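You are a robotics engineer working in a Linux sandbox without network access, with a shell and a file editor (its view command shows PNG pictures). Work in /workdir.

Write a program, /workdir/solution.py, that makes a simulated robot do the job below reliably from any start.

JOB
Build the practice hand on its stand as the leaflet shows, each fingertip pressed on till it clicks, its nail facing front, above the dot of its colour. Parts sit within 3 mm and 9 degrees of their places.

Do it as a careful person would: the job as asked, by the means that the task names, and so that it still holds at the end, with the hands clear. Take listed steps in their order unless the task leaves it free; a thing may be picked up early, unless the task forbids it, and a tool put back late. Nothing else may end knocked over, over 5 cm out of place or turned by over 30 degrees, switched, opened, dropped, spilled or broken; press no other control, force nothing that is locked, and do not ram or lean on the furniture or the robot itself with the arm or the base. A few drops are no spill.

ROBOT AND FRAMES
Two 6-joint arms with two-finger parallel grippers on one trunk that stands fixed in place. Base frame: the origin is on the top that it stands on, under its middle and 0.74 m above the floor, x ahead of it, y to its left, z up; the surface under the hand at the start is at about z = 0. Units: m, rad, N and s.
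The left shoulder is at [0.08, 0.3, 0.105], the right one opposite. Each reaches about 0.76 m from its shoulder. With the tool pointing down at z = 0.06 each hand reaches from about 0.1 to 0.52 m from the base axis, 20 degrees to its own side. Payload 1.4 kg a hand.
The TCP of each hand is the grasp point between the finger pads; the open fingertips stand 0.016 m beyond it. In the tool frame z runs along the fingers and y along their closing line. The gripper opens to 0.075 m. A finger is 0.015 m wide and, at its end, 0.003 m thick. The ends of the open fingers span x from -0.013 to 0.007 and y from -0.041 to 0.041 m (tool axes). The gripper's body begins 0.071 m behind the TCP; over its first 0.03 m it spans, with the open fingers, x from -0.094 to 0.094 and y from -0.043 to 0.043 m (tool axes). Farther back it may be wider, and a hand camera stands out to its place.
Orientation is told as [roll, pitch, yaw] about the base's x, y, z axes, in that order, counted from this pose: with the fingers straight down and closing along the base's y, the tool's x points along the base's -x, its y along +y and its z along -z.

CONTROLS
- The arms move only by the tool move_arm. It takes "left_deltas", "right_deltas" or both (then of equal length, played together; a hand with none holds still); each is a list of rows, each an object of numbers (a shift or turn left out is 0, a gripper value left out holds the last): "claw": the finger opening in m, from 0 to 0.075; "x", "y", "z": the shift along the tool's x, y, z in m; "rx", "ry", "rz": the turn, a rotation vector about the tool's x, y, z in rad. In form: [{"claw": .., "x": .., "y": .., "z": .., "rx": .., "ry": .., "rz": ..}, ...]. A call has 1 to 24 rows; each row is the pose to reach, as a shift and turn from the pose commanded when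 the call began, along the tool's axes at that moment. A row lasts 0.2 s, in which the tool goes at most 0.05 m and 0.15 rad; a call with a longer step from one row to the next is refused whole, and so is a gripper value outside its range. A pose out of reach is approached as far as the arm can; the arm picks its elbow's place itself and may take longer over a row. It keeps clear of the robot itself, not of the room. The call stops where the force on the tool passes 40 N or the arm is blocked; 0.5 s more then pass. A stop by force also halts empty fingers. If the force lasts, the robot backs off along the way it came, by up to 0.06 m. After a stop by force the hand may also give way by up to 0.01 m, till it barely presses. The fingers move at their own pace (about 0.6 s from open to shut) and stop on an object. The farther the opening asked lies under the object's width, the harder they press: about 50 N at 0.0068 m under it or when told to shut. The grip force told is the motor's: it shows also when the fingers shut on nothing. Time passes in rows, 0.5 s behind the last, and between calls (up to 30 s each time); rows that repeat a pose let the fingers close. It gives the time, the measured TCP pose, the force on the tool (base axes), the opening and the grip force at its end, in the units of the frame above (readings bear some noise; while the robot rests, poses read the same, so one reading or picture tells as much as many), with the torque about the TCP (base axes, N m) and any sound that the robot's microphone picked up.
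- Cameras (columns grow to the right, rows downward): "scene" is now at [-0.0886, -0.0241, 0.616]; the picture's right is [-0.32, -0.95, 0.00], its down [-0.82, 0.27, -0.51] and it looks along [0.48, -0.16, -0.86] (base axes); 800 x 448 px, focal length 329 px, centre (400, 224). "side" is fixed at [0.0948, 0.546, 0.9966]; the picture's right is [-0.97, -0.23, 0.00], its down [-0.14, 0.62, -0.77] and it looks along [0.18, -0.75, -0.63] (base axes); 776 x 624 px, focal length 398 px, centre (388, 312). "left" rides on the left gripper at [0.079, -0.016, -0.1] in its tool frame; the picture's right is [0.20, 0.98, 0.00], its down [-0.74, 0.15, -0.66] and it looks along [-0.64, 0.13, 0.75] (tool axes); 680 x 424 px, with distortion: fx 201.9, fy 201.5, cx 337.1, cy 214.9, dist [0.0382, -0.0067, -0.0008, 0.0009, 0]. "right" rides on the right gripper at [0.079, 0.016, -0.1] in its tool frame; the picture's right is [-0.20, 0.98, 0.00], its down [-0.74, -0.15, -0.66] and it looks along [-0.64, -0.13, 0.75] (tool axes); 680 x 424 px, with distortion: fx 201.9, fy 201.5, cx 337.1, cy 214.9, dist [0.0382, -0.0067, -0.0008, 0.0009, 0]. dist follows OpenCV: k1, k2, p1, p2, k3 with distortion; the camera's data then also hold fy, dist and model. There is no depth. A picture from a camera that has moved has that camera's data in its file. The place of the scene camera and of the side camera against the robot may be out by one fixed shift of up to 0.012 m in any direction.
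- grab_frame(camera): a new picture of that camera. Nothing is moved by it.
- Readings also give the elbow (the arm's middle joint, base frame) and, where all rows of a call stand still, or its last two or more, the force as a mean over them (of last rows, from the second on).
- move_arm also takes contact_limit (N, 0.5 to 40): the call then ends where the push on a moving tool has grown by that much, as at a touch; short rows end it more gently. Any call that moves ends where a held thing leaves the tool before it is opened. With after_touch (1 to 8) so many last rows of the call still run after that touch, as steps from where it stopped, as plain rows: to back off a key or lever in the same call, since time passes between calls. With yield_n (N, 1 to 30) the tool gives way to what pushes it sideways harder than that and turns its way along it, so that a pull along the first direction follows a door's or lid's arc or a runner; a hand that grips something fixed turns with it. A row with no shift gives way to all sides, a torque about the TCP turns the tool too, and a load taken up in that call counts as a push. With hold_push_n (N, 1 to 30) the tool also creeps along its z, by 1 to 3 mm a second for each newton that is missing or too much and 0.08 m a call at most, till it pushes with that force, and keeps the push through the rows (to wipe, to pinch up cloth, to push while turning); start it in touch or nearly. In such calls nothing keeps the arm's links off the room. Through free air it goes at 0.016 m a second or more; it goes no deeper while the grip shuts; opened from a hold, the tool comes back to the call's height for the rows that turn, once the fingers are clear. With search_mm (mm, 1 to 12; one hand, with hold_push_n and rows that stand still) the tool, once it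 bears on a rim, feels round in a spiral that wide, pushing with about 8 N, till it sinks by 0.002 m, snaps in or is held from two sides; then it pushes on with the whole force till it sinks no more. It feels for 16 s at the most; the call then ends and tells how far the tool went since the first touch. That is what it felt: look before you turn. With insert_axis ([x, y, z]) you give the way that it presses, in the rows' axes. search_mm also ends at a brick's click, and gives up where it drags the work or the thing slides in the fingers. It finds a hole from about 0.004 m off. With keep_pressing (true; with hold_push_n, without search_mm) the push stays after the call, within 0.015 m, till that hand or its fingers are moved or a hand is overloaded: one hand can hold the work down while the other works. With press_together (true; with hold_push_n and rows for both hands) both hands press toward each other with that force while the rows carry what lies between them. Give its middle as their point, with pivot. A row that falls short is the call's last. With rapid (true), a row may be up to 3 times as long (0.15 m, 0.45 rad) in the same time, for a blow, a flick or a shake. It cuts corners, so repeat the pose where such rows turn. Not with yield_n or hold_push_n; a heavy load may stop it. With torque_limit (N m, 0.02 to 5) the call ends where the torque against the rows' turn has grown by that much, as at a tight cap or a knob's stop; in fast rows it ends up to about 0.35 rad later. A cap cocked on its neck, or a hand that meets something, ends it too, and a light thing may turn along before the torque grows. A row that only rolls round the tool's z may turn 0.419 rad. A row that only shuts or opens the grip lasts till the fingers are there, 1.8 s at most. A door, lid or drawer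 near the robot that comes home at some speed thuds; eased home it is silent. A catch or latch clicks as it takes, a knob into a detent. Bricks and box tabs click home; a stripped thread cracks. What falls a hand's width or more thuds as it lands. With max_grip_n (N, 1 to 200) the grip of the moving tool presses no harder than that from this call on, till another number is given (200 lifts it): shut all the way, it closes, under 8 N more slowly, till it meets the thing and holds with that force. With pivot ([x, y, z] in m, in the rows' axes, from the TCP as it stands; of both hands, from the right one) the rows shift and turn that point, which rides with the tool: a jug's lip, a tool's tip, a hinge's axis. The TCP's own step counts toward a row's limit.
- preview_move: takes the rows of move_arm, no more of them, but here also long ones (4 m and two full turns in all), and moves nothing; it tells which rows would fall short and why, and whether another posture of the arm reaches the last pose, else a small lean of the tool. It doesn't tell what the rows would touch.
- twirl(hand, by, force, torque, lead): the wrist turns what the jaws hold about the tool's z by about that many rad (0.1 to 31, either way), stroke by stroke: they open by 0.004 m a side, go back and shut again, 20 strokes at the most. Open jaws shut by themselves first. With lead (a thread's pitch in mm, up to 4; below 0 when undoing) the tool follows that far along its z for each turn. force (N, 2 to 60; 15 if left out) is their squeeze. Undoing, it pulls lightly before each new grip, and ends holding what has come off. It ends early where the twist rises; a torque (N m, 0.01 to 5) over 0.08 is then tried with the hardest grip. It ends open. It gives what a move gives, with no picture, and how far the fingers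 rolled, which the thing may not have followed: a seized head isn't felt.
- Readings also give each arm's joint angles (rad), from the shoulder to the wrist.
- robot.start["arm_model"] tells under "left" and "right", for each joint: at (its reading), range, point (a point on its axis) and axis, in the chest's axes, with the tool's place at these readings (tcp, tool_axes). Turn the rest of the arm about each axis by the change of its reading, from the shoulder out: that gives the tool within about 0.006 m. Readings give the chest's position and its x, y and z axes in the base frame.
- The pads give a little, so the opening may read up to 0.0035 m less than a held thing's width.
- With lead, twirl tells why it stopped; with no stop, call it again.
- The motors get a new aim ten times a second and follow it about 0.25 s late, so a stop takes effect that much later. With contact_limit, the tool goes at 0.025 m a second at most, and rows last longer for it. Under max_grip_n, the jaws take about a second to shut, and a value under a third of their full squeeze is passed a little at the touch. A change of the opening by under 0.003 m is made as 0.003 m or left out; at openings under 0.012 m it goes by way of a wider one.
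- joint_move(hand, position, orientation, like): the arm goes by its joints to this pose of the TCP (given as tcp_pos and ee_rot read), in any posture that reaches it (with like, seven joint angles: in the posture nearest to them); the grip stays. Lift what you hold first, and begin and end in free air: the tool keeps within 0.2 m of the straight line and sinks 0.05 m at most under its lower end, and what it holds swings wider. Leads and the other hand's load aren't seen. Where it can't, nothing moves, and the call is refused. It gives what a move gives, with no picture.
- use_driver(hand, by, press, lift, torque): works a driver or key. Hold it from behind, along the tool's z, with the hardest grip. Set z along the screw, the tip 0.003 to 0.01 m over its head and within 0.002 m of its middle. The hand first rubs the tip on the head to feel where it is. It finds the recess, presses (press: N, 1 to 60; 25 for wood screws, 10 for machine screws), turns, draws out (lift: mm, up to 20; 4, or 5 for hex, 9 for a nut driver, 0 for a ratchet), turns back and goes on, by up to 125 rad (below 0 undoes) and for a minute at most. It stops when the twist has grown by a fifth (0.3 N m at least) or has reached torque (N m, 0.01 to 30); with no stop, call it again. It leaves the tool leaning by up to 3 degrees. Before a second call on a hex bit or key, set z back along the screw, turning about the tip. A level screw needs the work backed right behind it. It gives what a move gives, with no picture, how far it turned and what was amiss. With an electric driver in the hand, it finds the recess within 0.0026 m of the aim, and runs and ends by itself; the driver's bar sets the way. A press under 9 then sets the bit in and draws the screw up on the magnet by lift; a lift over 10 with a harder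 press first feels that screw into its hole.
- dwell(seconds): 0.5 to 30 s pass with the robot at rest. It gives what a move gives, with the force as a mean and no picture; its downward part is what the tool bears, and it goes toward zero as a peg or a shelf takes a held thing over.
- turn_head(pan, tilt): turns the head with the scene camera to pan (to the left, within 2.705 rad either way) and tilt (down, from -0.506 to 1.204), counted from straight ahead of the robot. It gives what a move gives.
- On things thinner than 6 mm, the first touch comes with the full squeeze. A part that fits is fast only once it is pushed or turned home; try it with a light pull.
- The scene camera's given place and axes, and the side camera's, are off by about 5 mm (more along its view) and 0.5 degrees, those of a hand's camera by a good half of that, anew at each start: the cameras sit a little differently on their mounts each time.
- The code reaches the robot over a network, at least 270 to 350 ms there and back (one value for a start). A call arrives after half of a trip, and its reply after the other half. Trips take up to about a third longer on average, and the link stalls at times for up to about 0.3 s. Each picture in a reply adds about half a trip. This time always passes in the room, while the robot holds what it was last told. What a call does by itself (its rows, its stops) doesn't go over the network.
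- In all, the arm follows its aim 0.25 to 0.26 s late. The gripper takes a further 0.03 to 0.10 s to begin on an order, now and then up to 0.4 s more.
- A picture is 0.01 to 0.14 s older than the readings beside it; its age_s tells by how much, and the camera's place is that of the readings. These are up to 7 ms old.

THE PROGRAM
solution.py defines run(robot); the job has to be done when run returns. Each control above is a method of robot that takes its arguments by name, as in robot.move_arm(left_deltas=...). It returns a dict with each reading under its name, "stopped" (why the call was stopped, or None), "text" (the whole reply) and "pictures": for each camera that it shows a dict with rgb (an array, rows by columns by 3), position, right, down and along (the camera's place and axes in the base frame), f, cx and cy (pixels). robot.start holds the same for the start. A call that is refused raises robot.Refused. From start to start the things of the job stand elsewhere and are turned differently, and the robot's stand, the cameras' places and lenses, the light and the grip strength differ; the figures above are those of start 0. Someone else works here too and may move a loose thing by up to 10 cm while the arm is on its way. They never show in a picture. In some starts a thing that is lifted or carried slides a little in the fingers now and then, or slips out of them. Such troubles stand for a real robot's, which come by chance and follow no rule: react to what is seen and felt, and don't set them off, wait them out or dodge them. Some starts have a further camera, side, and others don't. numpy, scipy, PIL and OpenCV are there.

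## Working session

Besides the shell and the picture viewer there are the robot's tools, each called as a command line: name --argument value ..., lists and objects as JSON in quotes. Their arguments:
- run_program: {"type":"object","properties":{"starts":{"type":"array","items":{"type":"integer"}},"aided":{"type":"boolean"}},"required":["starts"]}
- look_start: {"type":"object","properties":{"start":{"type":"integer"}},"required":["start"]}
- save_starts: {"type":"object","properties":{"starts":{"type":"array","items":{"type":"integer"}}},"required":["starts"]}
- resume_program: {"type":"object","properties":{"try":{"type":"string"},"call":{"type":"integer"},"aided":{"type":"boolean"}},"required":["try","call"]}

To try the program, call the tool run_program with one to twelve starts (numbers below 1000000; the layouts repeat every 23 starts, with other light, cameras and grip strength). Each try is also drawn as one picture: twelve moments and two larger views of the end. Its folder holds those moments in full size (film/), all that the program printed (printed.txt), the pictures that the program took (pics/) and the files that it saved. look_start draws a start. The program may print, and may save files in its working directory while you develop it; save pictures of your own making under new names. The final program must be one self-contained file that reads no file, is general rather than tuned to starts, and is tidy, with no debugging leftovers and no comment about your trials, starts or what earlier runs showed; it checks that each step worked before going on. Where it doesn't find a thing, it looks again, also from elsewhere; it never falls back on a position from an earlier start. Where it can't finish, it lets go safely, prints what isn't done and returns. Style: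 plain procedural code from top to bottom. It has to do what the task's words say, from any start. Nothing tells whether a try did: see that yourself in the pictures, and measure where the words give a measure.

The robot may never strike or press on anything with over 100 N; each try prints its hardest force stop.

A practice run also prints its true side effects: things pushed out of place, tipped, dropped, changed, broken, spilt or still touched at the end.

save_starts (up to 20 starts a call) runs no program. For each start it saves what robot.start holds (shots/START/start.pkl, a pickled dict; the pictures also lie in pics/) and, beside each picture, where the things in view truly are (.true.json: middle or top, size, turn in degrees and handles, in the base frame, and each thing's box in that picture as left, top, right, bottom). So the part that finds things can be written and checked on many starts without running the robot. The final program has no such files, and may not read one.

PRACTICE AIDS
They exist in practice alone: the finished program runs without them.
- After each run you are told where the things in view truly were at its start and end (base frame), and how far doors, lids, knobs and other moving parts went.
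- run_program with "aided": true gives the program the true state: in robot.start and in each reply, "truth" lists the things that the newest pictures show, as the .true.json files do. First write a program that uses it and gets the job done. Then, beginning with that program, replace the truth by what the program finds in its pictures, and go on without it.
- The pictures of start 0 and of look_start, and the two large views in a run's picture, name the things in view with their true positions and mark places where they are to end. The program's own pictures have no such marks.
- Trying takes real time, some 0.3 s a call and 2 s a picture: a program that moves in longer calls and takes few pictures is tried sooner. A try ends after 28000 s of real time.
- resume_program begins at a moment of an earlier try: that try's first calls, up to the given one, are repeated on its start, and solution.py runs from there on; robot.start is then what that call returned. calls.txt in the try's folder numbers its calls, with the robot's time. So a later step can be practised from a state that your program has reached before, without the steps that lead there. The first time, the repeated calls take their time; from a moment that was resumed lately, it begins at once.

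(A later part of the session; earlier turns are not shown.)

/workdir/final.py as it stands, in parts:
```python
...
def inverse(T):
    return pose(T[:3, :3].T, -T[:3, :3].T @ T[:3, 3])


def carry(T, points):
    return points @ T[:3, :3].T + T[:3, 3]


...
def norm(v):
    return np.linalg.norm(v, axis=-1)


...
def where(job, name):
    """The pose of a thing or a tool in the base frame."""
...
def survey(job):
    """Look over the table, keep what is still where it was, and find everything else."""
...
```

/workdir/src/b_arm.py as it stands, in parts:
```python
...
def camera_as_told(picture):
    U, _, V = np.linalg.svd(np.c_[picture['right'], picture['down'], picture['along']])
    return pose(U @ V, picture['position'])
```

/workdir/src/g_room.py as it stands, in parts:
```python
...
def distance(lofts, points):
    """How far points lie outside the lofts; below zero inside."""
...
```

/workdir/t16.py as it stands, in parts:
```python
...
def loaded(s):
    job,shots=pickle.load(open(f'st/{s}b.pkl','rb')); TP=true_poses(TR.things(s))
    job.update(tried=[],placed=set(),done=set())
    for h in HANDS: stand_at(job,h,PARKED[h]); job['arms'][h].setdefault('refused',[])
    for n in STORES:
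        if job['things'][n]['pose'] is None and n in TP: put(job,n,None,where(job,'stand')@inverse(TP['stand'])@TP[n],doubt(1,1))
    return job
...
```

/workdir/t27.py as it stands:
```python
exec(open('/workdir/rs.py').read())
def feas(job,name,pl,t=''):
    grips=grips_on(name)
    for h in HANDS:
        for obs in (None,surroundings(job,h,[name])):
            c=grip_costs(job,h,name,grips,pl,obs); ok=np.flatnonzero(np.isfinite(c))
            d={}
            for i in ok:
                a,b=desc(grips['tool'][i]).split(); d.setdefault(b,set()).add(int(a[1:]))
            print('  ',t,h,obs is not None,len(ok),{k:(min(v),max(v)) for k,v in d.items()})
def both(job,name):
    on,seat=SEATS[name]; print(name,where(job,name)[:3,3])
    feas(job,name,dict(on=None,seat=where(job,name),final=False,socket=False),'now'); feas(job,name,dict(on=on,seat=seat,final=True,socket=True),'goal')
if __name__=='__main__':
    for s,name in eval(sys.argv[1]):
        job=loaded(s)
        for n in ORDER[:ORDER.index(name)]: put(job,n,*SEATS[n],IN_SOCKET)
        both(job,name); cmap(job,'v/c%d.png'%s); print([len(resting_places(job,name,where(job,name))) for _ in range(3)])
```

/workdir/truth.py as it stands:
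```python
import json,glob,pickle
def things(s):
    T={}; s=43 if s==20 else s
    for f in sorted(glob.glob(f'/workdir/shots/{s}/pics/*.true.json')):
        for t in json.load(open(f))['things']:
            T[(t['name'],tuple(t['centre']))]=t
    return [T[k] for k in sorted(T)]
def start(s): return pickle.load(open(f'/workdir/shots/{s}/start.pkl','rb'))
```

```bash
cd /workdir && cat src/h_move.py src/j_find.py; cat rs.py rp.py mk.py old/stub_full.py; cat xl.py
```

```text
# ---------------------------------------------------------------- moving
# A joint stays behind its aim by its friction, so each aim is set ahead by the lag last seen in that direction.

PLAY = np.array([8, 19, 18, 21, 21, 13]) * 0.001
SHOULDER = np.eye(6)[1]
ROW_KEYS = ('x', 'y', 'z', 'rx', 'ry', 'rz')
JOINT_SETS = [np.flatnonzero(k >> np.arange(6) & 1) for k in range(64)]


def require(condition, trouble):
    if not condition:
        raise RuntimeError(trouble)


def attempt(step, *details):
    """Do a step, and tell whether it worked."""
    try:
        step(*details)
    except Exception as trouble:
        print(f'Trouble in {step.__name__}: {trouble}.')
        return False
    return True


def take_aim(job, hand):
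    """Set the arm's aim to where the arm is, so that it is known again."""
    reading, arm = job['reading'], job['arms'][hand]
    arm.update(aim=arm['read'], effort=np.zeros(6))
    try:
        note(job, job['robot'].joint_move(hand=hand, position=list(reading[hand + '_tcp_pos']), orientation=list(reading[hand + '_ee_rot'])))
        arm['aim_known'] = True
    except job['robot'].Refused:
        arm['aim_known'] = False


def send(job, hand, aims, claw=None, **options):
    """Take the arm's aim through these joint angles, with rows added where a step is too long for one."""
    arm, steps = job['arms'][hand], []
    require(np.isfinite(aims).all(), 'a pose is out of reach')
    if not arm['aim_known']:
        take_aim(job, hand)
    aims = [arm['aim'], *np.clip(aims, LOWEST + 0.004, HIGHEST - 0.004)]
    for a, b in zip(aims, aims[1:]):
        step = offset(forward(FOOT[hand], a), forward(FOOT[hand], b))
        count = int(max(norm(step[:3]) / 0.042, norm(step[3:]) / 0.13, abs(b - a).max() / 0.25)) + 1
        steps += list(np.linspace(a, b, count + 1)[1:])
    for k in range(0, len(steps), 24):
        now = forward(FOOT[hand], arm['aim'])
        rows = [dict(zip(ROW_KEYS, offset(now, T).tolist())) for T in forward(FOOT[hand], np.array(steps[k:k + 24]))]
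        rows = rows if claw is None else [dict(row, claw=float(np.clip(claw, 0, 0.075))) for row in rows]
        note(job, job['robot'].move_arm(**{hand + '_deltas': rows}, **options))
        stopped = job['reading']['stopped'] or ('it fell short' if 'short by' in job['reading']['text'] else None)
        arm.update(aim=steps[k:k + 24][-1], aim_known=not stopped)
        if stopped:
            ways = np.array(steps[k:] + steps[-1:]) - arm['read']
            onward = ways[norm(ways[:-1] * JOINT_REACH).argmin() + 1]
            arm['refused'].append(arm['read'] + SHUNNED * onward / norm(onward * JOINT_REACH))
        require(not stopped, f'the move was stopped ({stopped})')


def lag_of(arm, way, q):
    """The lead that joints need to go their way (1 or -1), or to rest midway (0); the shoulder's grows with its load."""
    return arm['lag'].mean(0) + way * np.diff(arm['lag'], axis=0)[0] / 2 * (1 + SHOULDER * (0.095 * abs(loads(q)) - 0.58))


def sticking(q):
    """How far each joint may stop from where it is sent."""
    return 0.0025 * np.maximum(1, 0.33 * loads(q)[1] * np.array([0, 1, 1, 0, 0, 0]))


def slop_at(q):
    """How far off in height the tool may stop."""
    return sticking(q)[1] * norm(forward(np.eye(4), q)[:2, 3])


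def follow(job, hand, path, claw=None, in_free_air=True):
    """Take the links through these angles and leave them at rest."""
    arm, path = job['arms'][hand], np.array(path)
    require(np.isfinite(path).all(), 'a pose is out of reach')
    last, going, way, aims = joints_of(job, hand), np.zeros(6), arm['way'], []
    for q, read in zip(path, path - misreading(arm) - sag(path)):
        moving = (abs(q - last) > 0.0008) | (np.sign(q - last) == going)
        going, last = np.where(moving, np.sign(q - last), going), np.where(moving, q, last)
        way = np.where(going == 0, way, going)
        wanted = read + BACKLASH * way
        aims.append(wanted + lag_of(arm, going, q))
    arm.update(way=way, effort=np.zeros(6))
    send(job, hand, aims + aims[-1:] * 2 + [wanted + lag_of(arm, 0, last)], claw)
    short = np.clip(wanted - arm['read'], -0.008, 0.008) * in_free_air
    arm['lag'] += 0.4 * short * np.array([going < 0, going > 0])
    arm['lag'] = np.clip(arm['lag'], PLAY * [[-2.0], [0.1]], PLAY * [[-0.1], [2.0]])


def straight(job, hand, T, step=0.006):
    """Joint angles that take the tool from where it is to T in a straight line."""
    now = where(job, hand)
    way, about = T[:3, 3] - now[:3, 3], offset(now, T)[3:]
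    count = int(max(norm(way) / step, norm(about) / (6 * step))) + 1
    return backward(foot_of(job, hand), np.array([pose(now[:3, :3] @ turn(about * t), now[:3, 3] + way * t) for t in np.arange(1, count + 1) / count]))


def trim(job, hand, riding, goal, allowed, times=4, drift=np.zeros(6)):
    """Bring a pose that rides on the tool to the goal by turning few joints, since each one stops a little off.
    Where it stands too high, it is counted on to drift by so much for each metre as it comes down."""
    scale = (np.eye(6) + np.outer(drift, np.eye(6)[2])) / allowed[:, None]
    for _ in range(times):
        q, T = joints_of(job, hand), where(job, hand) @ riding
        error, slopes = scale @ offset(T, goal), scale @ joint_slopes(foot_of(job, hand), q, T)
        best, least, scatter = np.zeros(6), error @ error - 1, ((0.7 * sticking(q) * slopes) ** 2).sum(0)
        for joints in JOINT_SETS[1:]:
            change = np.zeros(6)
            change[joints] = np.linalg.lstsq(slopes[:, joints], error, rcond=None)[0]
            left = norm(error - slopes @ change) ** 2 + scatter[joints].sum() + (norm(change) / 0.05) ** 2
            if left < least:
                best, least = change, left
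        if not best.any():
            return
        follow(job, hand, [q + best])


def bear(job, hand, riding, steps):
    """Push with a point that rides on the tool: each step is a pose for it and a force and torque in its axes."""
    arm, foot, aims = job['arms'][hand], foot_of(job, hand), []
    for T, wrench in steps:
        q, above = backward(foot, np.array([T, T @ shift(0, 0, 0.004)]) @ inverse(riding))
        require(np.isfinite([q, above]).all(), 'a pose is out of reach')
        arm.update(effort=joint_slopes(foot, q, T).T @ wrench, way=np.sign(q - above))
        aims.append(q - misreading(arm) - sag(q, arm['effort']) + BACKLASH * arm['way'] + lag_of(arm, np.clip((q - above) / 0.003, -1, 1), q) + arm['effort'] / STIFFNESS)
    send(job, hand, aims)


def relax(job, hand):
    """Stop pushing, and leave the links where they are."""
    arm = job['arms'][hand]
    read = arm['read'] + arm['sag'] - sag(arm['read'])
    arm['effort'] = np.zeros(6)
    send(job, hand, [read + lag_of(arm, 0, read)] * 2)


# ---------------------------------------------------------------- finding things

SURVEYS = {hand: [np.array([swivel * SIDE[hand], -0.1, 1.3, 1.5, 0.55 * side * SIDE[hand], -1.95 * side * SIDE[hand]])
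                  for swivel, side in ((1.3, 1), (0.6, 1), (-0.1, 1), (-0.75, 1), (-0.5, -1), (0.4, -1))] for hand in HANDS}


def rise(job, hand):
    """Lift the tool straight up, to above everything on the table."""
    now, q = where(job, hand), joints_of(job, hand)
    across = turn(EZ * q[0])[:, 1]
    height = np.linspace(0, max(0.34 - now[2, 3], 0), 12)[1:]
    follow(job, hand, backward(foot_of(job, hand), np.array([pose(turn(-across * 3.6 * h) @ now[:3, :3], now[:3, 3] + h * EZ) for h in height])))


def swing_to(job, hand, goal):
    """Go from one high posture to another, with the jaws kept up on the way."""
    path = between(joints_of(job, hand), goal, 0.04)[1:]
    path[:-1, 3] = np.minimum(path[:-1, 3], 1.1 + 0.25 * abs(path[:-1, 5]))
    follow(job, hand, path)


def viewpoint(job, hand, target, distance, side):
    """Joint angles that show the target to the hand's camera from about that side (a unit vector); None if there are none."""
    random, count = job['random'], 1200
    back = unit(side + random.normal(0, 0.15, (count, 3)))
    ray = unit(np.c_[random.uniform(-0.5, 0.5, count), random.uniform(-0.55, 0, count), np.ones(count)])

    def axes(z, other):
        x = unit(np.cross(other, z))
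        return np.stack([x, np.cross(z, x), z], -1)

    cameras = np.tile(np.eye(4), (count, 1, 1))
    cameras[:, :3, :3] = axes(-back, random.normal(size=(count, 3))) @ axes(ray, EY).transpose(0, 2, 1)
    cameras[:, :3, 3] = target + distance * back
    q = backward(foot_of(job, hand), cameras @ inverse(mount_of(job, hand)))
    room = room_for(job, hand, q, job['arms'][hand]['gap'], load_of(job, hand), surroundings(job, hand))
    cost = 2 * norm(back - side) + norm((q - joints_of(job, hand)) * JOINT_REACH) + 0.5 * norm(ray - unit(EZ - 0.25 * EY))
    return q[np.where(room > FREE, cost, np.inf).argmin()] if (room > FREE).any() else None
"shots from a run's pics"
exec(open('/workdir/t16.py').read().split("if __name__")[0])
def shots_of(run,lo,hi,job):
    grabs=[int(l.split()[0]) for l in open(f'runs/{run}/calls.txt') if 'grab_frame' in l]
    files=sorted(glob.glob(f'runs/{run}/pics/*.png')); files=[f for f in files if not os.path.basename(f).startswith('000')]
    assert len(files)==len(grabs),(len(files),len(grabs))
    out=[]
    for c,f in zip(grabs,files):
        if lo<=c<=hi:
            p=json.load(open(f[:-3]+'json')); p['rgb']=cv2.imread(f)[:,:,::-1].copy(); h=f.split('_')[-1][:-4]
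            read=backward(FOOT[h],camera_as_told(p)@inverse(MOUNT[h]))
            out.append(dict(hand=h,picture=p,stance=dict(read=read,sag=sag(read),way=np.zeros(6),gap=job['arms'][h]['gap'])))
    return out
def show(job,shots,path,n=3,z=1,crop=None):
    ims=[]
    for v in revisit(job,shots):
        fork=dict(job,**deepcopy({k:job[k] for k in('arms','things','cov')})); fit_view(fork,v); ims.append(draw(v,v['lines'],z,crop,' '.join('%s %.0f'%(k[:3],100*l['support']) for k,l in v['lines'].items() if k in PLATES)))
    tile(ims,n,path)
def load_view(run,n,key='state'):
    d=pickle.load(open(f'runs/{run}/views/{n:03d}.pkl','rb')); job=d[key]; p=dict(d['pic'],rgb=cv2.imdecode(d['pic']['rgb'],1))
    return job,d['hand'],dict(hand=d['hand'],picture=p,stance=stance(job,d['hand']))
def last_view(run): return max(int(os.path.basename(f)[:3]) for f in glob.glob(f'runs/{run}/views/*.pkl'))
def last_cp(run,k=-1): return pickle.load(open(sorted(glob.glob(f'runs/{run}/cp_*.pkl'),key=lambda f:int(f.split('cp_')[1][:-4]))[k],'rb'))
def why(job,hand,q,balls=None):
    "what limits the room at q"
    gap=job['arms'][hand]['gap'] if balls is None else balls; load=load_of(job,hand); balls=np.vstack([gripper_balls(hand,gap),load])
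    obs=surroundings(job,hand); foot=foot_of(job,hand); q=q[None]
    names=['room']*len(job['room'])+[n for n in known(job) if not rides_on(job,n,hand)]
    links,placed=arm_balls(foot,q),balls_at(forward(foot,q),balls); out={'robot':round(room_in_robot(hand,q-misreading(job['arms'][hand]),gap,load)[0]*1e3,1)}
    for n,o in zip(names,obs):
        for t,b in(('grip',placed),('link',links)):
            c=clearance([o],b)[0]
            if c<.03: out[n+'/'+t]=min(out.get(n+'/'+t,99),round(c*1e3,1))
    for t,b in(('grip',placed),('link',links)):
        c=(b[...,2]-b[...,3]-sample(job['clutter'],b[...,:2]/CELL+50)).min()
        if c<.03: out['clutter/'+t]=round(c*1e3,1)
    return round(room_for(job,hand,q,gap,load,obs)[0]*1e3,1),q[0].round(2),{k:float(v) for k,v in out.items()}
def cmap(job,path):
    im=cv2.resize((job['clutter']/.2*255).astype(np.uint8),None,fx=8,fy=8,interpolation=cv2.INTER_NEAREST); im=cv2.cvtColor(im,cv2.COLOR_GRAY2BGR)
    for n in known(job):
        p=carry(where(job,n),SHAPES[n]['hull'])[:,:2]/CELL*8+404
        cv2.polylines(im,[cv2.convexHull(p.astype(np.int32))],True,(0,255,0) if n in PLATES else (0,160,255),1)
    for f in (*FOOT.values(),np.eye(4)): cv2.circle(im,tuple((f[:2,3]/CELL*8+404).astype(int)),20,(255,0,0),1)
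    im=im[::-1,300:]
    if path: cv2.imwrite(path,im)
    return im
"replay of the saved surveys"
import sys; sys.path.insert(0,'/workdir')
exec(open('/workdir/dv.py').read())
import truth as TR
RUN={s:f'/workdir/runs/{23 if s<3 else 24 if s<13 else 26:03d}_start{43 if s==20 else s}' for s in range(23)}
class Replay:
    Refused=Exception
    def __init__(r,s): r.raw=pickle.load(open(RUN[s]+'/survey.pkl','rb')); r.start=r.raw[0]['reading']
    def grab_frame(r,camera): return dict(pictures={camera:r.now['pic']})
    def dwell(r,seconds): return r.now['reading']
    def at(r,job,k): r.now=r.raw[k]; job['arms'][r.now['hand']]['way']=r.now['way']; note(job,r.now['reading']); return r.now['hand']
import glob
s=''.join(open(f).read() for f in sorted(glob.glob('/workdir/src/*.py')))
open('/workdir/final.py','w').write(s); compile(s,'final','exec'); print(len(s.split('\n')),'lines')
exec(open('/workdir/xl.py').read())
run=logged(run)
"experiment helpers: logging wrappers"
import sys; sys.path.insert(0,'/workdir')
exec(open('/workdir/dv.py').read())
import truth as TR
NV=[0]; CALLS=[0]; T0=time.process_time()
class Spy:
    def __init__(s,r): s.r=r; s.start=r.start; s.Refused=r.Refused; s.lastpic=None; s.truth=None
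    def __getattr__(s,k):
        f=getattr(s.r,k)
        def g(**a):
            CALLS[0]+=1; r=f(**a)
            if k=='grab_frame': s.lastpic=r['pictures'][a['camera']]; s.truth=r.get('truth')
            else:
                extra=[l for l in r['text'].split('\n') if l and not l.startswith(('left_','right_','chest','clock','head','right joints allow','left joints allow','stops so far'))]
                if extra or r['stopped']: print('   ! call',CALLS[0],k,r['stopped'],extra)
            return r
        return g
def state(job): return deepcopy({k:v for k,v in job.items() if k not in('robot','reading')})
def mm(v): return ' '.join('%.1f'%(x*1e3) for x in v)
def short(n): return n[:3]+n[5:6].strip()
def jpg(p): return dict(p,rgb=cv2.imencode('.png',p['rgb'])[1])
def terr(job,name):
    "error of a held part against the truth, relative to a plate in view"
    T=job['robot'].truth or []
    for ref in('stand','finger holder','palm holder'):
        r=[t for t in T if TN.get(t['name'])==ref]; c=[t for t in T if TN.get(t['name'])==name or TN.get(t['name'])=='finger' and name in('ring finger','index finger')]
        if r and c:
            P=where(job,ref); H=SHAPES[name]['hull']; mid=(H.min(0)+H.max(0))/2; est=carry(inverse(P)@where(job,name),mid)
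            if norm(est[:2])>.17: continue
            Q=pose(turn(EZ*r[0]['yaw']*DEG),[*r[0]['centre'][:2],PLATES[ref]*MM]); t=min(c,key=lambda t:norm(carry(inverse(Q),np.array(t['centre']))-est))
            R=(inverse(P)@where(job,name))[:3,:3]; yaw=(np.arctan2(R[1,0],R[0,0])/DEG-(t['yaw']-r[0]['yaw'])+90)%180-90
            return ' ERR %s tilt %.0f/%d yaw %.0f'%(mm(est-carry(inverse(Q),np.array(t['centre']))),np.arccos(R[2,2])/DEG,t['tilt'],yaw)
    return ''
_look=look
def look(job,hand,names=None,tries=1,tag=''):
    before={n:inverse(camera_of(job,hand))@where(job,n) for n in known(job)}; pre=state(job)
    v=_look(job,hand,names,tries); NV[0]+=1; os.makedirs('views',exist_ok=True)
    held=job['arms'][hand]['holds']; f=sys._getframe(1)
    tag=tag or (f.f_back.f_code.co_name+'?' if f.f_code.co_name in('make_sure','check_hold') else f.f_code.co_name)
    print('  look',NV[0],tag,' '.join('%s %.0f'%(short(n),100*x['support']) for n,x in v['lines'].items() if len(x['uv'])>25),'' if held is None else '| '+mm(offset(before[held],inverse(v['camera'])@where(job,held)))+terr(job,held))
    cv2.imwrite('views/%03d.jpg'%NV[0],draw(v,v['lines'],3,(200,70,280,220),'%d %s'%(NV[0],tag)))
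    pickle.dump(dict(pic=jpg(job['robot'].lastpic),state=state(job),pre=pre,hand=hand,tag=tag),open('views/%03d.pkl'%NV[0],'wb'))
    return v
def checkpoint(job,name,**more):
    pickle.dump((state(job),more),open(f'cp_{name}.pkl','wb')); 
def resume(robot,path):
    job,more=pickle.load(open(path,'rb')); job['robot']=Spy(robot); note(job,robot.start if 'right_tcp_pos' in robot.start else robot.dwell(seconds=.5)); return job,more
def desc(G): return 't%.0f p%.0f'%(np.degrees(np.arctan2((-G[2,0]),-G[2,2])),np.degrees(np.arctan2(-G[0,1],G[1,1])))
def pdesc(p): return 'SEAT' if p['final'] else str(p['on'])[:1]+('sock' if p['socket'] else 'up' if p['seat'][2,2]>.9 else 'lie')
def F(job,h):
    r=job['reading']; return np.array(r.get(h+'_mean force',r[h+'_wrist_force']))
def FT(job,h): return 'F '+' '.join('%.0f'%x for x in F(job,h))+' gap %.1f'%(job['arms'][h]['gap']*1e3)
def start_of(robot): return int(os.getcwd().split('start')[-1])
def wrap(name,after):
    f=globals()[name]
    def g(*a,**k):
        c=CALLS[0]; r=f(*a,**k); after(r,CALLS[0]-c,*a,**k); return r
    g.__name__=name; globals()[name]=g
def cpu(): return 'cpu %.0f call %d'%(time.process_time()-T0,CALLS[0])
wrap('trim',lambda r,c,job,h,rid,goal,*a,**k:print('    trim',c,mm(offset(goal,where(job,h)@rid))))
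wrap('land',lambda r,c,job,h,n,on,S,depth,play,aside=np.zeros(3):print('   land',mm(aside[:2]),':',mm(misfit(job,n,on,S)-np.eye(6)[2]*depth),FT(job,h)))
wrap('push',lambda r,c,job,h,n,on,S,st:print('   push','wiggle %g'%st[0][2] if len(st)>8 else '%.1f %gN'%(st[-1][0]*1e3,st[-1][1]),':',mm(r),FT(job,h)))
wrap('let_go',lambda r,c,job,h,n,pl:print('RESULT',n,pdesc(pl),n in job['done'],mm(offset(SEATS[n][1] if pl['final'] else pl['seat'],job['things'][n]['pose'])),cpu()))
wrap('plan_moves',lambda P,c,job,n:print('PLAN',n,' > '.join(h[0].upper()+' '+desc(g['tool'])+' '+pdesc(p) for h,g,p in P)+' %.1f'%P[0][2]['total'] if P else 'NONE',cpu()))
wrap('identify',lambda n,c,job,spot,shots:print('IDENT',n,spot['middle'],len(shots),'' if n is None else 'tilt %.0f'%(np.arccos(where(job,n)[2,2])/DEG),cpu()))
wrap('search_near',lambda r,c,job,v,n,fr,sp:print('   search',n,r))
wrap('check_things',lambda r,c,job,shots,n:print('CHECK missing',missing(job),cpu()))
wrap('grasp',lambda r,c,job,h,n,g:print('   grasped',FT(job,h),'of %.1f'%(g['width']*1e3)))
def attempt(step,*d):
    try: step(*d)
    except Exception as e:
        import traceback; tb=traceback.extract_tb(e.__traceback__)
        print('TROUBLE',repr(e),'>'.join('%s:%d'%(f.name,f.lineno) for f in tb if f.name not in('g','attempt','require')),cpu()); NT[0]+=1
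        if NT[0]>MAXT or 'robot' in type(e).__module__.lower() and 'Refused' not in repr(e): raise SystemExit
        return False
    return True
NT=[0]; MAXT=5
_new_job=new_job
def new_job(robot): return _new_job(Spy(robot))
_mp=move_part
def move_part(job,hand,name,grip,place):
    checkpoint(job,'%d'%CALLS[0],move=(hand,name,grip,place)); _mp(job,hand,name,grip,place)
_ov=overview
def overview(job):
    checkpoint(job,'%d'%CALLS[0]); sh=_ov(job); pickle.dump((state(job),[dict(s,picture=jpg(s['picture'])) for s in sh]),open('survey%d.pkl'%job['surveys'],'wb')); return sh
_press=press
def press(job,hand,name):
    on,S=SEATS[name]; a=misfit(job,name,on,S); fork=dict(job,**deepcopy({k:job[k] for k in('arms','things','cov','random')})); shake(fork,on); look(fork,hand,tag='engaged'); print('   engaged',mm(a),'seen',mm(misfit(fork,name,on,S)))
    _press(job,hand,name)
def logged(main):
    def run(robot):
        out=sys.stdout; sys.stdout=open('log.txt','w',buffering=1)
        try: main(robot)
        except SystemExit: pass
        except Exception:
            import traceback; traceback.print_exc(file=sys.stdout)
        print('END',cpu()); sys.stdout=out
    return run
```

look_start --start 20

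```text
clock: 0.0
left_tcp_pos: [0.3996, 0.2925, 0.1148]
left_ee_rot: [-0.021, -0.004, 0.01]
left_wrist_force: [0.2, -0.6, 0.1]
left_torque: [0.0, -0.02, 0.02]
left_finger_gap: 0.075
left_grasp_force: 0.2
left_joint angles: [0.01, 0.431, 0.0, 1.339, 1.367, 1.55, 0.019]
left_elbow: [0.1901, 0.2989, 0.345]
right_tcp_pos: [0.3994, -0.2924, 0.1219]
right_ee_rot: [0.017, 0.01, -0.005]
right_wrist_force: [-0.2, 0.4, -0.8]
right_torque: [-0.01, -0.02, -0.02]
right_finger_gap: 0.075
right_grasp_force: 0.1
right_joint angles: [0.01, 0.449, 0.0, 1.288, 1.415, 1.553, 0.017]
right_elbow: [0.1939, -0.2991, 0.3431]
chest position: [-0.0001, 0.0001, 0.105]
chest axes: [[1.0, 0.0, 0.0], [0.0, 1.0, 0.0], [0.0, 0.0, 1.0]]
pictures: runs/043_start20/pics/000_scene.png, runs/043_start20/pics/000_right.png, runs/043_start20/pics/000_left.png, runs/043_start20/pics/000_side.png
```

View /workdir/runs/043_start20/pics/000_scene.png

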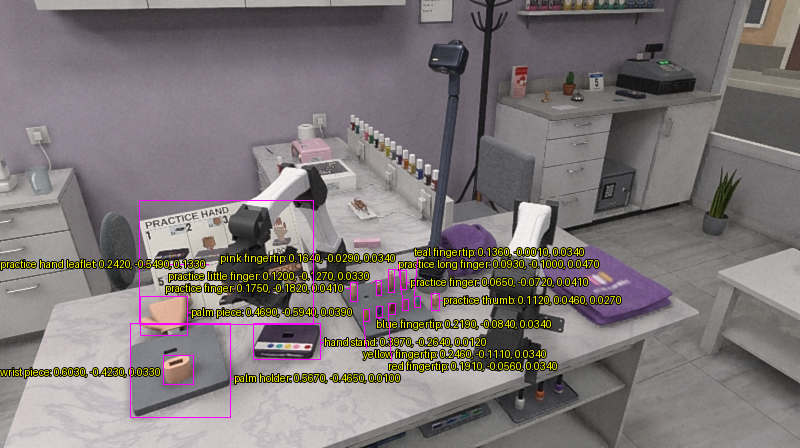

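View /workdir/runs/043_start20/pics/000_side.png

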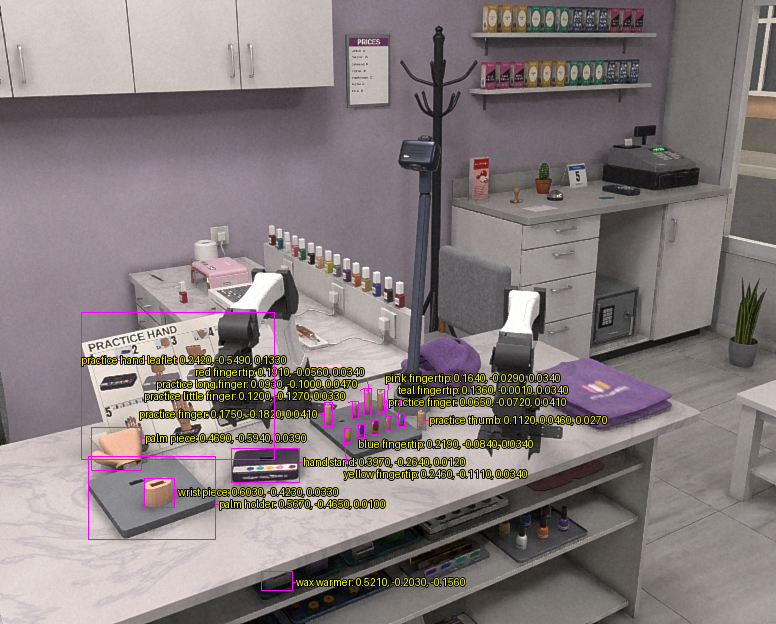

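```bash
cd /workdir && export OMP_NUM_THREADS=1 OPENBLAS_NUM_THREADS=1 && python3 - <<'E'
import truth as TR
for t in TR.things(20): print({k:t[k] for k in t if k in('name','centre','size','yaw','tilt','top')})
E
python3 t27.py '[(20,"palm")]'
```

```text
{'name': 'blue fingertip', 'centre': [0.219, -0.084, 0.034], 'size': [0.015, 0.015, 0.036], 'yaw': 135.0, 'tilt': 0}
{'name': 'finger holder', 'centre': [0.156, -0.092, 0.012], 'size': [0.2, 0.24, 0.023], 'yaw': 135.0, 'tilt': 0}
{'name': 'hand stand', 'centre': [0.397, -0.264, 0.012], 'size': [0.15, 0.11, 0.024], 'yaw': 108.0, 'tilt': 0}
{'name': 'palm holder', 'centre': [0.567, -0.465, 0.01], 'size': [0.2, 0.24, 0.02], 'yaw': 139.0, 'tilt': 0}
{'name': 'palm piece', 'centre': [0.469, -0.594, 0.039], 'size': [0.116, 0.034, 0.102], 'yaw': -41.0, 'tilt': 48}
{'name': 'pink fingertip', 'centre': [0.164, -0.029, 0.034], 'size': [0.016, 0.016, 0.036], 'yaw': 135.0, 'tilt': 0}
{'name': 'practice finger', 'centre': [0.065, -0.072, 0.041], 'size': [0.018, 0.017, 0.073], 'yaw': 135.0, 'tilt': 0}
{'name': 'practice finger', 'centre': [0.175, -0.182, 0.041], 'size': [0.018, 0.017, 0.073], 'yaw': 135.0, 'tilt': 0}
{'name': 'practice hand leaflet', 'centre': [0.242, -0.549, 0.133], 'size': [0.42, 0.193, 0.265], 'yaw': 141.0, 'tilt': 0}
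{'name': 'practice little finger', 'centre': [0.12, -0.127, 0.033], 'size': [0.016, 0.015, 0.057], 'yaw': 135.0, 'tilt': 0}
{'name': 'practice long finger', 'centre': [0.093, -0.1, 0.047], 'size': [0.018, 0.017, 0.085], 'yaw': 135.0, 'tilt': 0}
{'name': 'practice thumb', 'centre': [0.112, 0.046, 0.027], 'size': [0.021, 0.02, 0.053], 'yaw': -118.0, 'tilt': 0}
{'name': 'red fingertip', 'centre': [0.191, -0.056, 0.034], 'size': [0.019, 0.019, 0.036], 'yaw': 135.0, 'tilt': 0}
{'name': 'teal fingertip', 'centre': [0.136, -0.001, 0.034], 'size': [0.016, 0.016, 0.036], 'yaw': 135.0, 'tilt': 0}
{'name': 'wrist piece', 'centre': [0.603, -0.423, 0.033], 'size': [0.06, 0.041, 0.058], 'yaw': 139.0, 'tilt': 0}
{'name': 'yellow fingertip', 'centre': [0.246, -0.111, 0.034], 'size': [0.016, 0.016, 0.036], 'yaw': 135.0, 'tilt': 0}
palm [ 0.483 -0.564  0.018]
   now left False 0 {}
   now left True 0 {}
   now right False 83 {'p-0': (15, 70)}
   now right True 0 {}
   goal left False 34 {'p180': (55, 100)}
   goal left True 32 {'p180': (55, 100)}
   goal right False 142 {'p-0': (-60, 15), 'p180': (-10, 55)}
   goal right True 142 {'p-0': (-60, 15), 'p180': (-10, 55)}
[110, 98, 80]
```

```bash
cd /workdir && export OMP_NUM_THREADS=1 OPENBLAS_NUM_THREADS=1 && cat > t36.py <<'E'
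exec(open('/workdir/rs.py').read())
job=loaded(20); j0,shots=pickle.load(open('st/20b.pkl','rb'))
T=where(job,'palm'); print(T.round(3)); print('leaflet',where(job,'leaflet').round(3)); print('holder',where(job,'palm holder').round(3))
P=carry(T,SHAPES['palm']['hull']); print('lowest',P[P[:,2].argmin()],'top',P[P[:,2].argmax()])
print('dist to leaflet',distance(SHAPES['leaflet']['lofts'],carry(inverse(where(job,'leaflet')),P)).min(),'holder',distance(SHAPES['palm holder']['lofts'],carry(inverse(where(job,'palm holder')),carry(T,SHAPES['palm']['bulk']))).min())
ims=[]
raw=pickle.load(open(RUN[20]+'/survey.pkl','rb'))
for r in raw:
    if 'pic' not in r: continue
    p=r['pic']; C=camera_as_told(p); x=carry(inverse(C),carry(T,SHAPES['palm']['centre']))
    if x[2]>0:
        u,v=p['cx']+p['f']*x[0]/x[2],p['cy']+p['f']*x[1]/x[2]
        if 30<u<650 and 30<v<394:
            im=p['rgb'] if p['rgb'].ndim==3 else cv2.imdecode(p['rgb'],1)
            c=cv2.getRectSubPix(np.ascontiguousarray(im[:,:,::-1]),(140,140),(float(u),float(v))); ims.append(cv2.resize(c,None,fx=3.5,fy=3.5,interpolation=cv2.INTER_CUBIC)); print(norm(x))
cv2.imwrite('v/a.png',np.hstack(ims[:3]))
E
python3 t36.py
```

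```text
[[ 0.767  0.423 -0.483  0.483]
 [-0.642  0.509 -0.573 -0.564]
 [ 0.003  0.75   0.662  0.018]
 [ 0.     0.     0.     1.   ]]
leaflet [[-0.738 -0.675 -0.     0.179]
 [ 0.675 -0.738  0.    -0.435]
 [-0.     0.     1.     0.024]
 [ 0.     0.     0.     1.   ]]
holder [[-0.764 -0.645  0.001  0.574]
 [ 0.645 -0.764  0.    -0.46 ]
 [ 0.     0.     1.     0.02 ]
 [ 0.     0.     0.     1.   ]]
lowest [ 0.479 -0.548  0.   ] top [ 0.475 -0.625  0.081]
dist to leaflet 0.019944706013903857 holder -0.0004943456369793792
0.9973946429575113
0.4873707413549526
0.5071414261873205
0.63874027265626
0.49901248918736774
```

View /workdir/v/a.png

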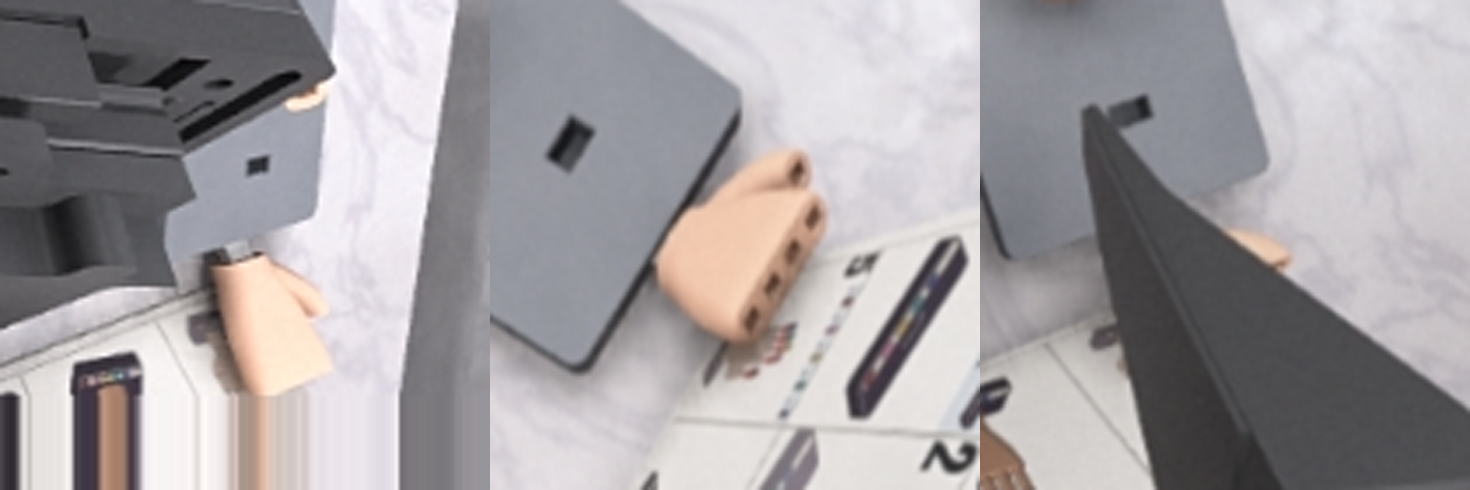

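```bash
cd /workdir && export OMP_NUM_THREADS=1 OPENBLAS_NUM_THREADS=1 && cat > t37.py <<'E'
exec(open('/workdir/rs.py').read())
for s in range(23):
    job=loaded(s); T={TN.get(t['name']):t for t in TR.things(s)}
    out=[]
    for n,c in(('leaflet',[-.123,.0444,0]),('stand',[0,0,0]),('palm holder',[0,0,0]),('finger holder',[0,0,0])):
        if n not in T: out.append('%s --'%n); continue
        P=where(job,n); e=carry(P,np.array(c))[:2]-T[n]['centre'][:2]; yaw=(np.arctan2(P[1,0],P[0,0])/DEG-T[n]['yaw']+180)%360-180
        e=P[:2,:2].T@e if n=='leaflet' else e
        out.append('%s %5.1f %5.1f %5.1f'%(n[:4],e[0]*1e3,e[1]*1e3,yaw))
    print(s,' | '.join(out),T['leaflet']['size'] if 'leaflet' in T else '')
E
python3 t37.py; cat src/j_plates.py
```

```text
0 leaflet -- | stan   1.5   0.6   0.3 | palm   0.3   1.2  -0.2 | fing   2.2   1.3   0.3 
1 leaflet -- | stan   0.0  -4.0   0.1 | palm   1.7  -5.2  -0.2 | fing  -2.1  -5.4   0.0 
2 leaflet -- | stan   2.2  -1.1  -0.3 | palm   0.8  -1.2  -0.1 | fing   1.7  -0.9  -0.0 
3 leaflet -- | stan   3.4   0.6   0.3 | palm   1.3   0.2   0.4 | fing   5.2   1.0   0.0 
4 leaflet -- | stan   2.1  -0.3  -1.4 | palm   8.9  -2.0  -1.4 | fing  -2.5  -0.8  -0.9 
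5 leaflet -- | stan  -1.2  -3.4  -1.1 | palm   4.1  -3.6  -1.0 | fing  -5.4  -4.4  -0.9 
6 leaflet -- | stan   3.6   2.4  -0.3 | palm   3.9   1.1  -0.1 | fing   3.3   1.9  -0.1 
7 leaflet -- | stan   5.6   5.1   0.2 | palm   7.4   8.1   1.1 | fing   4.4   2.1   0.4 
8 leaflet -- | stan  -5.9  -1.1  -0.2 | palm  -6.4  -1.8  -0.1 | fing  -6.2  -1.2  -0.1 
9 leaflet -- | stan   4.2   3.3  -0.2 | palm   3.3   2.1  -0.4 | fing   5.0   4.7  -0.4 
10 leaflet -- | stan  -6.9  -4.1  -0.6 | palm  -2.1  -5.3  -0.7 | fing  -9.0  -5.4  -0.7 
11 leaflet -- | stan  -5.9  -1.2  -0.1 | palm  -5.2  -1.5   0.4 | fing  -5.8  -0.9   0.0 
12 leaflet -- | stan  16.5  10.6   1.8 | palm  23.2  17.2   2.0 | fing  12.0   3.4   1.5 
13 leaflet -- | stan   6.5   1.7  -1.1 | palm   9.3   0.5  -1.0 | fing   3.7   0.2  -0.8 
14 leaflet -- | stan   2.1  -0.9  -0.5 | palm   0.4  -1.3   0.1 | fing   2.2   0.3  -0.5 
15 leaflet -- | stan   9.6   4.6   0.6 | palm  10.9   6.4  -0.0 | fing   9.0   4.4   0.1 
16 leaflet -- | stan   8.6   1.8  -0.5 | palm   8.7   2.1  -0.0 | fing   8.2   1.7   0.4 
17 leaflet -- | stan   9.0   2.5   0.6 | palm  10.3   4.1   0.9 | fing   7.2   0.9   0.4 
18 leaflet -- | stan   0.2  -1.0   0.6 | palm   0.3  -1.1   0.5 | fing  -0.3  -1.5   0.1 
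19 leaflet -- | stan   5.1  -3.5  -0.3 | palm   6.7  -4.0  -0.6 | fing   4.1  -3.8  -0.2 
20 leaflet -- | stan   5.2   3.6   0.7 | palm   7.0   5.2   0.9 | fing   3.4   1.8   0.5 
21 leaflet -- | stan  -3.2   3.1   0.4 | palm  -0.7   5.6   0.3 | fing  -3.8   1.8   0.4 
22 leaflet -- | stan   4.3   1.4  -0.2 | palm   5.1   2.5   0.6 | fing   3.0   0.1   0.7 


# ---------------------------------------------------------------- maps of the table

def level_grid(middle, half, step, z):
    t = np.arange(-half, half + step / 2, step)
    return np.stack(np.broadcast_arrays(middle[0] + t, middle[1] + t[:, None], z), -1)


def add_known(job, view):
    """Note in a view how far the known things are at each pixel, and which colour they have there."""
    h, w = view['valid'].shape
    uv = np.stack(np.meshgrid(np.arange(0.5, w, 2), np.arange(0.5, h, 2)), -1)
    depth, colour, _ = cast_all(scene_in_camera(job, view['hand']), rays_at(view, uv.reshape(-1, 2)))
    depth, colour = (cv2.resize(x.reshape(uv.shape[:2]).astype(np.float32), (w, h), interpolation=cv2.INTER_NEAREST) for x in (depth.clip(0, 9), colour))
    view.update(colour=colour, free=np.where(grown(colour == DARK, 6) | (view['valid'] < 3), np.float32(0), depth))


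def grown(mask, by):
    return cv2.dilate(mask.astype(np.uint8), cv2.getStructuringElement(cv2.MORPH_ELLIPSE, (2 * by + 1,) * 2)) > 0


def seen_at(view, points, image):
    """The values of an image where points of the base frame show in a view; nan where they are hidden."""
    local = carry(inverse(view['camera']), points)
    uv = pixels(view, local).clip(-9, 9999)
    return np.where((sample(view['free'], uv) > local[..., 2] - 0.004) & (local[..., 2] > 0.02), sample(image, uv), np.float32('nan'))


def patch_mean(layer, step, x, y, a, b):
    """For each cell of a map, the mean over a patch of half sides a, b that lies at x, y from it."""
    x, y, a, b = (round(value / step) for value in (x, y, a, b))
    return cv2.warpAffine(cv2.blur(layer, (2 * a + 1, 2 * b + 1)), np.float32([[1, 0, -x], [0, 1, -y]]), layer.shape)


def best_places(grid, layers, pattern, angles, count):
    """Slide and turn a pattern over maps on a grid; gives its best places as (score, pose)."""
    n, step, scores = len(grid), grid[0, 1, 0] - grid[0, 0, 0], []
    for angle in angles:
        M = cv2.getRotationMatrix2D(((n - 1) / 2,) * 2, angle, 1)
        score = pattern([cv2.warpAffine(layer, M, (n, n)) for layer in layers], step)
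        scores.append(cv2.warpAffine(score, M, (n, n), flags=cv2.WARP_INVERSE_MAP | cv2.INTER_LINEAR))
    best, places = np.max(scores, 0), []
    for _ in range(count):
        at = np.unravel_index(best.argmax(), best.shape)
        places.append((best[at], pose(turn(EZ * DEG * angles[np.argmax([score[at] for score in scores])]), grid[at])))
        best[norm(grid - grid[at]) < 0.12] = -np.inf
    return places


# ---------------------------------------------------------------- finding the leaflet, the stand and the holders

def dots_pattern(layers, step):
    return np.mean([patch_mean(layer, step, x * MM, -36 * MM, 0.004, 0.004) for layer, (x, _, _) in zip(layers, SOCKETS.values())], 0)


def holder_pattern(layers, step):
    """Four straight edges that are darker on their inner side, and nothing but grey and skin between them."""
    light, shown, foreign = layers
    score = -1.5 * patch_mean(foreign, step, 0, 0, 0.09, 0.11)
    for axis, out, along in ((1, 0.105, 0.11), (0, 0.125, 0.09)):
        rise, askew = (np.roll(light, -1, k) - np.roll(light, 1, k) for k in (axis, 1 - axis))
        sure = np.roll(shown, -1, axis) * np.roll(shown, 1, axis) > 0.99
        for side in (-1, 1):
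            edge = np.where(sure, ramp(side * rise - 2 * abs(askew), 0.02, 0.1), np.float32(0.2))
            edge = cv2.dilate(edge, np.ones((1, 5) if axis else (5, 1), np.uint8))
            score += patch_mean(edge, step, *((side * out, 0, 0, along) if axis else (0, side * out, along, 0))) / 4
    return score


def sight_plates(job, view):
    """Places at which a view seems to show a holder or a row of dots, with the names that they could have."""
    add_known(job, view)
    grid = level_grid(view['camera'][:3, 3], 0.56, 0.004, PLATES['stand'] * MM)
    dots = [np.nan_to_num(seen_at(view, grid, view['like'][colour]), nan=0.1) for colour, _ in TIPS.values()]
    stands = best_places(grid, dots, dots_pattern, range(0, 360, 6), 2)
    grid = grid * [1, 1, 0.4]
    light = view['like'][WHITE] / 4
    foreign = np.max([ramp(light, -0.2, -0.1), ramp(light, -1.0, -1.2), ramp(view['depth'], 0.15, 0.25)], 0) * ~grown(view['like'][SKIN] > 0.3, 1)
    layers = [np.nan_to_num(seen_at(view, grid, image)) for image in (light, np.ones_like(light), foreign)]
    holders = best_places(grid, layers, holder_pattern, range(0, 180, 4), 3)
    sightings = [(score, T, HOLDERS) for score, T in holders]
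    for score, T in stands:
        drawn_palm = seen_at(view, carry(T, on_leaflet(np.linspace((-25, 43), (45, 43), 15) * MM)), view['like'][SKIN])
        sightings.append((score, T, ('stand', 'leaflet') if np.nan_to_num(drawn_palm).mean() > 0.3 else ('stand',)))
    return [dict(score=score, pose=T, names=names, local=carry(inverse(view['camera']), T[:3, 3])) for score, T, names in sightings if score > 0.4]


def agreed(sightings, name, taken):
    """The sightings of a plate that agree best on one place which is not taken yet."""
    sightings = [each for each in sightings if name in each['names'] and all(norm(each['pose'][:2, 3] - T[:2, 3]) > 0.11 for T in taken)]
    fold, groups = 2 if name in HOLDERS else 1, []
    for lead in sightings:
        offsets = [offset(lead['pose'], each['pose']) for each in sightings]
        groups.append([lead] + [each for each, d in zip(sightings, offsets) if each is not lead and norm(d[:2]) < 0.085 and np.cos(fold * d[5]) > np.cos(fold * 0.3)])
    return max(groups, key=lambda group: sum(each['score'] - 0.4 for each in group) + group[0]['score'], default=[])


def fit_all(job, shots, names=None):
    for view in revisit(job, shots):
        fit_view(job, view, names)


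def find_plates(job, shots, names):
    """Find these plates in the pictures, and set the arms' cameras right by them."""
    sightings = [dict(each, shot=k) for k, view in enumerate(revisit(job, shots)) for each in sight_plates(job, view)]
    found = []
    for name in names:
        group = agreed(sightings, name, [where(job, other) for other in known(job) if other in PLATES])
        if len(group) > (name != 'leaflet'):
            put(job, name, None, pose(group[0]['pose'][:3, :3], [*group[0]['pose'][:2, 3], PLATES[name] * MM]), doubt(40, 6, 0.05, 0.1))
            found += [dict(each, name=name) for each in group]
    for k, view in enumerate(revisit(job, shots)):
        for each in [each for each in found if each['shot'] == k]:
            T = inverse(camera_of(job, view['hand'])) @ where(job, each['name'])
            noise = 0.007 ** 2 * np.eye(3) + 0.01 * np.outer(each['local'], each['local'])
            correct(job, T[:3, :3] @ slopes_in_camera(job, view['hand'], each['name'])[:3], each['local'] - T[:3, 3], noise)
    fit_all(job, shots)


def tell_holders(job, shots):
    """The holders look alike, also when turned round: their sockets and the parts in them tell which is which."""
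    places = [where(job, name) @ shift(0, 0, -PLATES[name] * MM) for name in HOLDERS]
    tries = [(name, T @ spin(EZ, half) @ shift(0, 0, PLATES[name] * MM)) for name in HOLDERS for T in places for half in (0, np.pi)]
    counts = [0] * len(tries)
    for view in revisit(job, shots):
        gripper = scene_in_camera(job, view['hand'])[-3:]
        for k, (name, T) in enumerate(tries):
            T = inverse(view['camera']) @ T
            bare, parts = [(SHAPES[name], T)] + gripper, [(SHAPES[part], T @ S) for part, (on, S) in STORES.items() if on == name]
            counts[k] = counts[k] + np.array([backing(view, bare, 0)] + [backing(view, parts + bare, n) for n in range(len(parts))])
    merit = np.reshape([np.maximum(share_of(each) - 0.2, 0).sum() for each in counts], (2, 2, 2))
    swapped = int(merit[0, 1].max() + merit[1, 0].max() > merit[0, 0].max() + merit[1, 1].max())
    for k, name in enumerate(HOLDERS):
        put(job, name, None, tries[4 * k + 2 * (k ^ swapped) + merit[k, k ^ swapped].argmax()][1], doubt(4, 1, 0.05, 0.1))


def expected_place(job, name):
    """Where a part should be: what it rides on, its pose there and the spread of that."""
    if name not in job['placed']:
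        return *STORES[name], IN_SOCKET
    on, seat = SEATS[name]
    return (on, seat, IN_SOCKET) if name in job['done'] else (on, seat @ shift(0, 0, 0.004), doubt(0.5, 2, height=2))


def filling(view, placed, k):
    """At how many points only placed shape k would show its colours in a view, and at how many they do show."""
    shape, T = placed[k]
    points = carry(T, np.vstack([shape['centre'] + (shape['coloured'] - shape['centre']) * t for t in (0.3, 0.6, 0.9)]))
    uv = pixels(view, points)
    uv = uv[(points[:, 2] > 0.02) & in_picture(view, uv, 4)]
    _, colour, owner = cast_all(placed, rays_at(view, uv))
    telling = (owner == k) & (colour != STEEL) & (colour != cast_all(placed[:k] + placed[k + 1:], rays_at(view, uv))[1])
    shown = sum((sample(view['like'][c], uv[telling & (colour == c)]) > 0.3).sum() for c in np.unique(colour[telling]))
    return np.array([telling.sum(), shown]) * 100 / len(points)


def check_things(job, shots, names):
    """Forget those of these things that the pictures do not bear out."""
    fit_all(job, shots)
    order, counts = known(job), 0
    for view in revisit(job, shots):
        placed = scene_in_camera(job, view['hand'])
        counts = counts + np.array([(filling if name in job['placed'] else backing)(view, placed, order.index(name)) for name in names])
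    for name, (count, shown) in zip(names, counts):
        gone = shown + 4 < 0.3 * count if name in job['placed'] else shown < 0.25 * (count + 10)
        if gone or job['things'][name]['on'] not in (None, *known(job)):
            forget(job, name)
```

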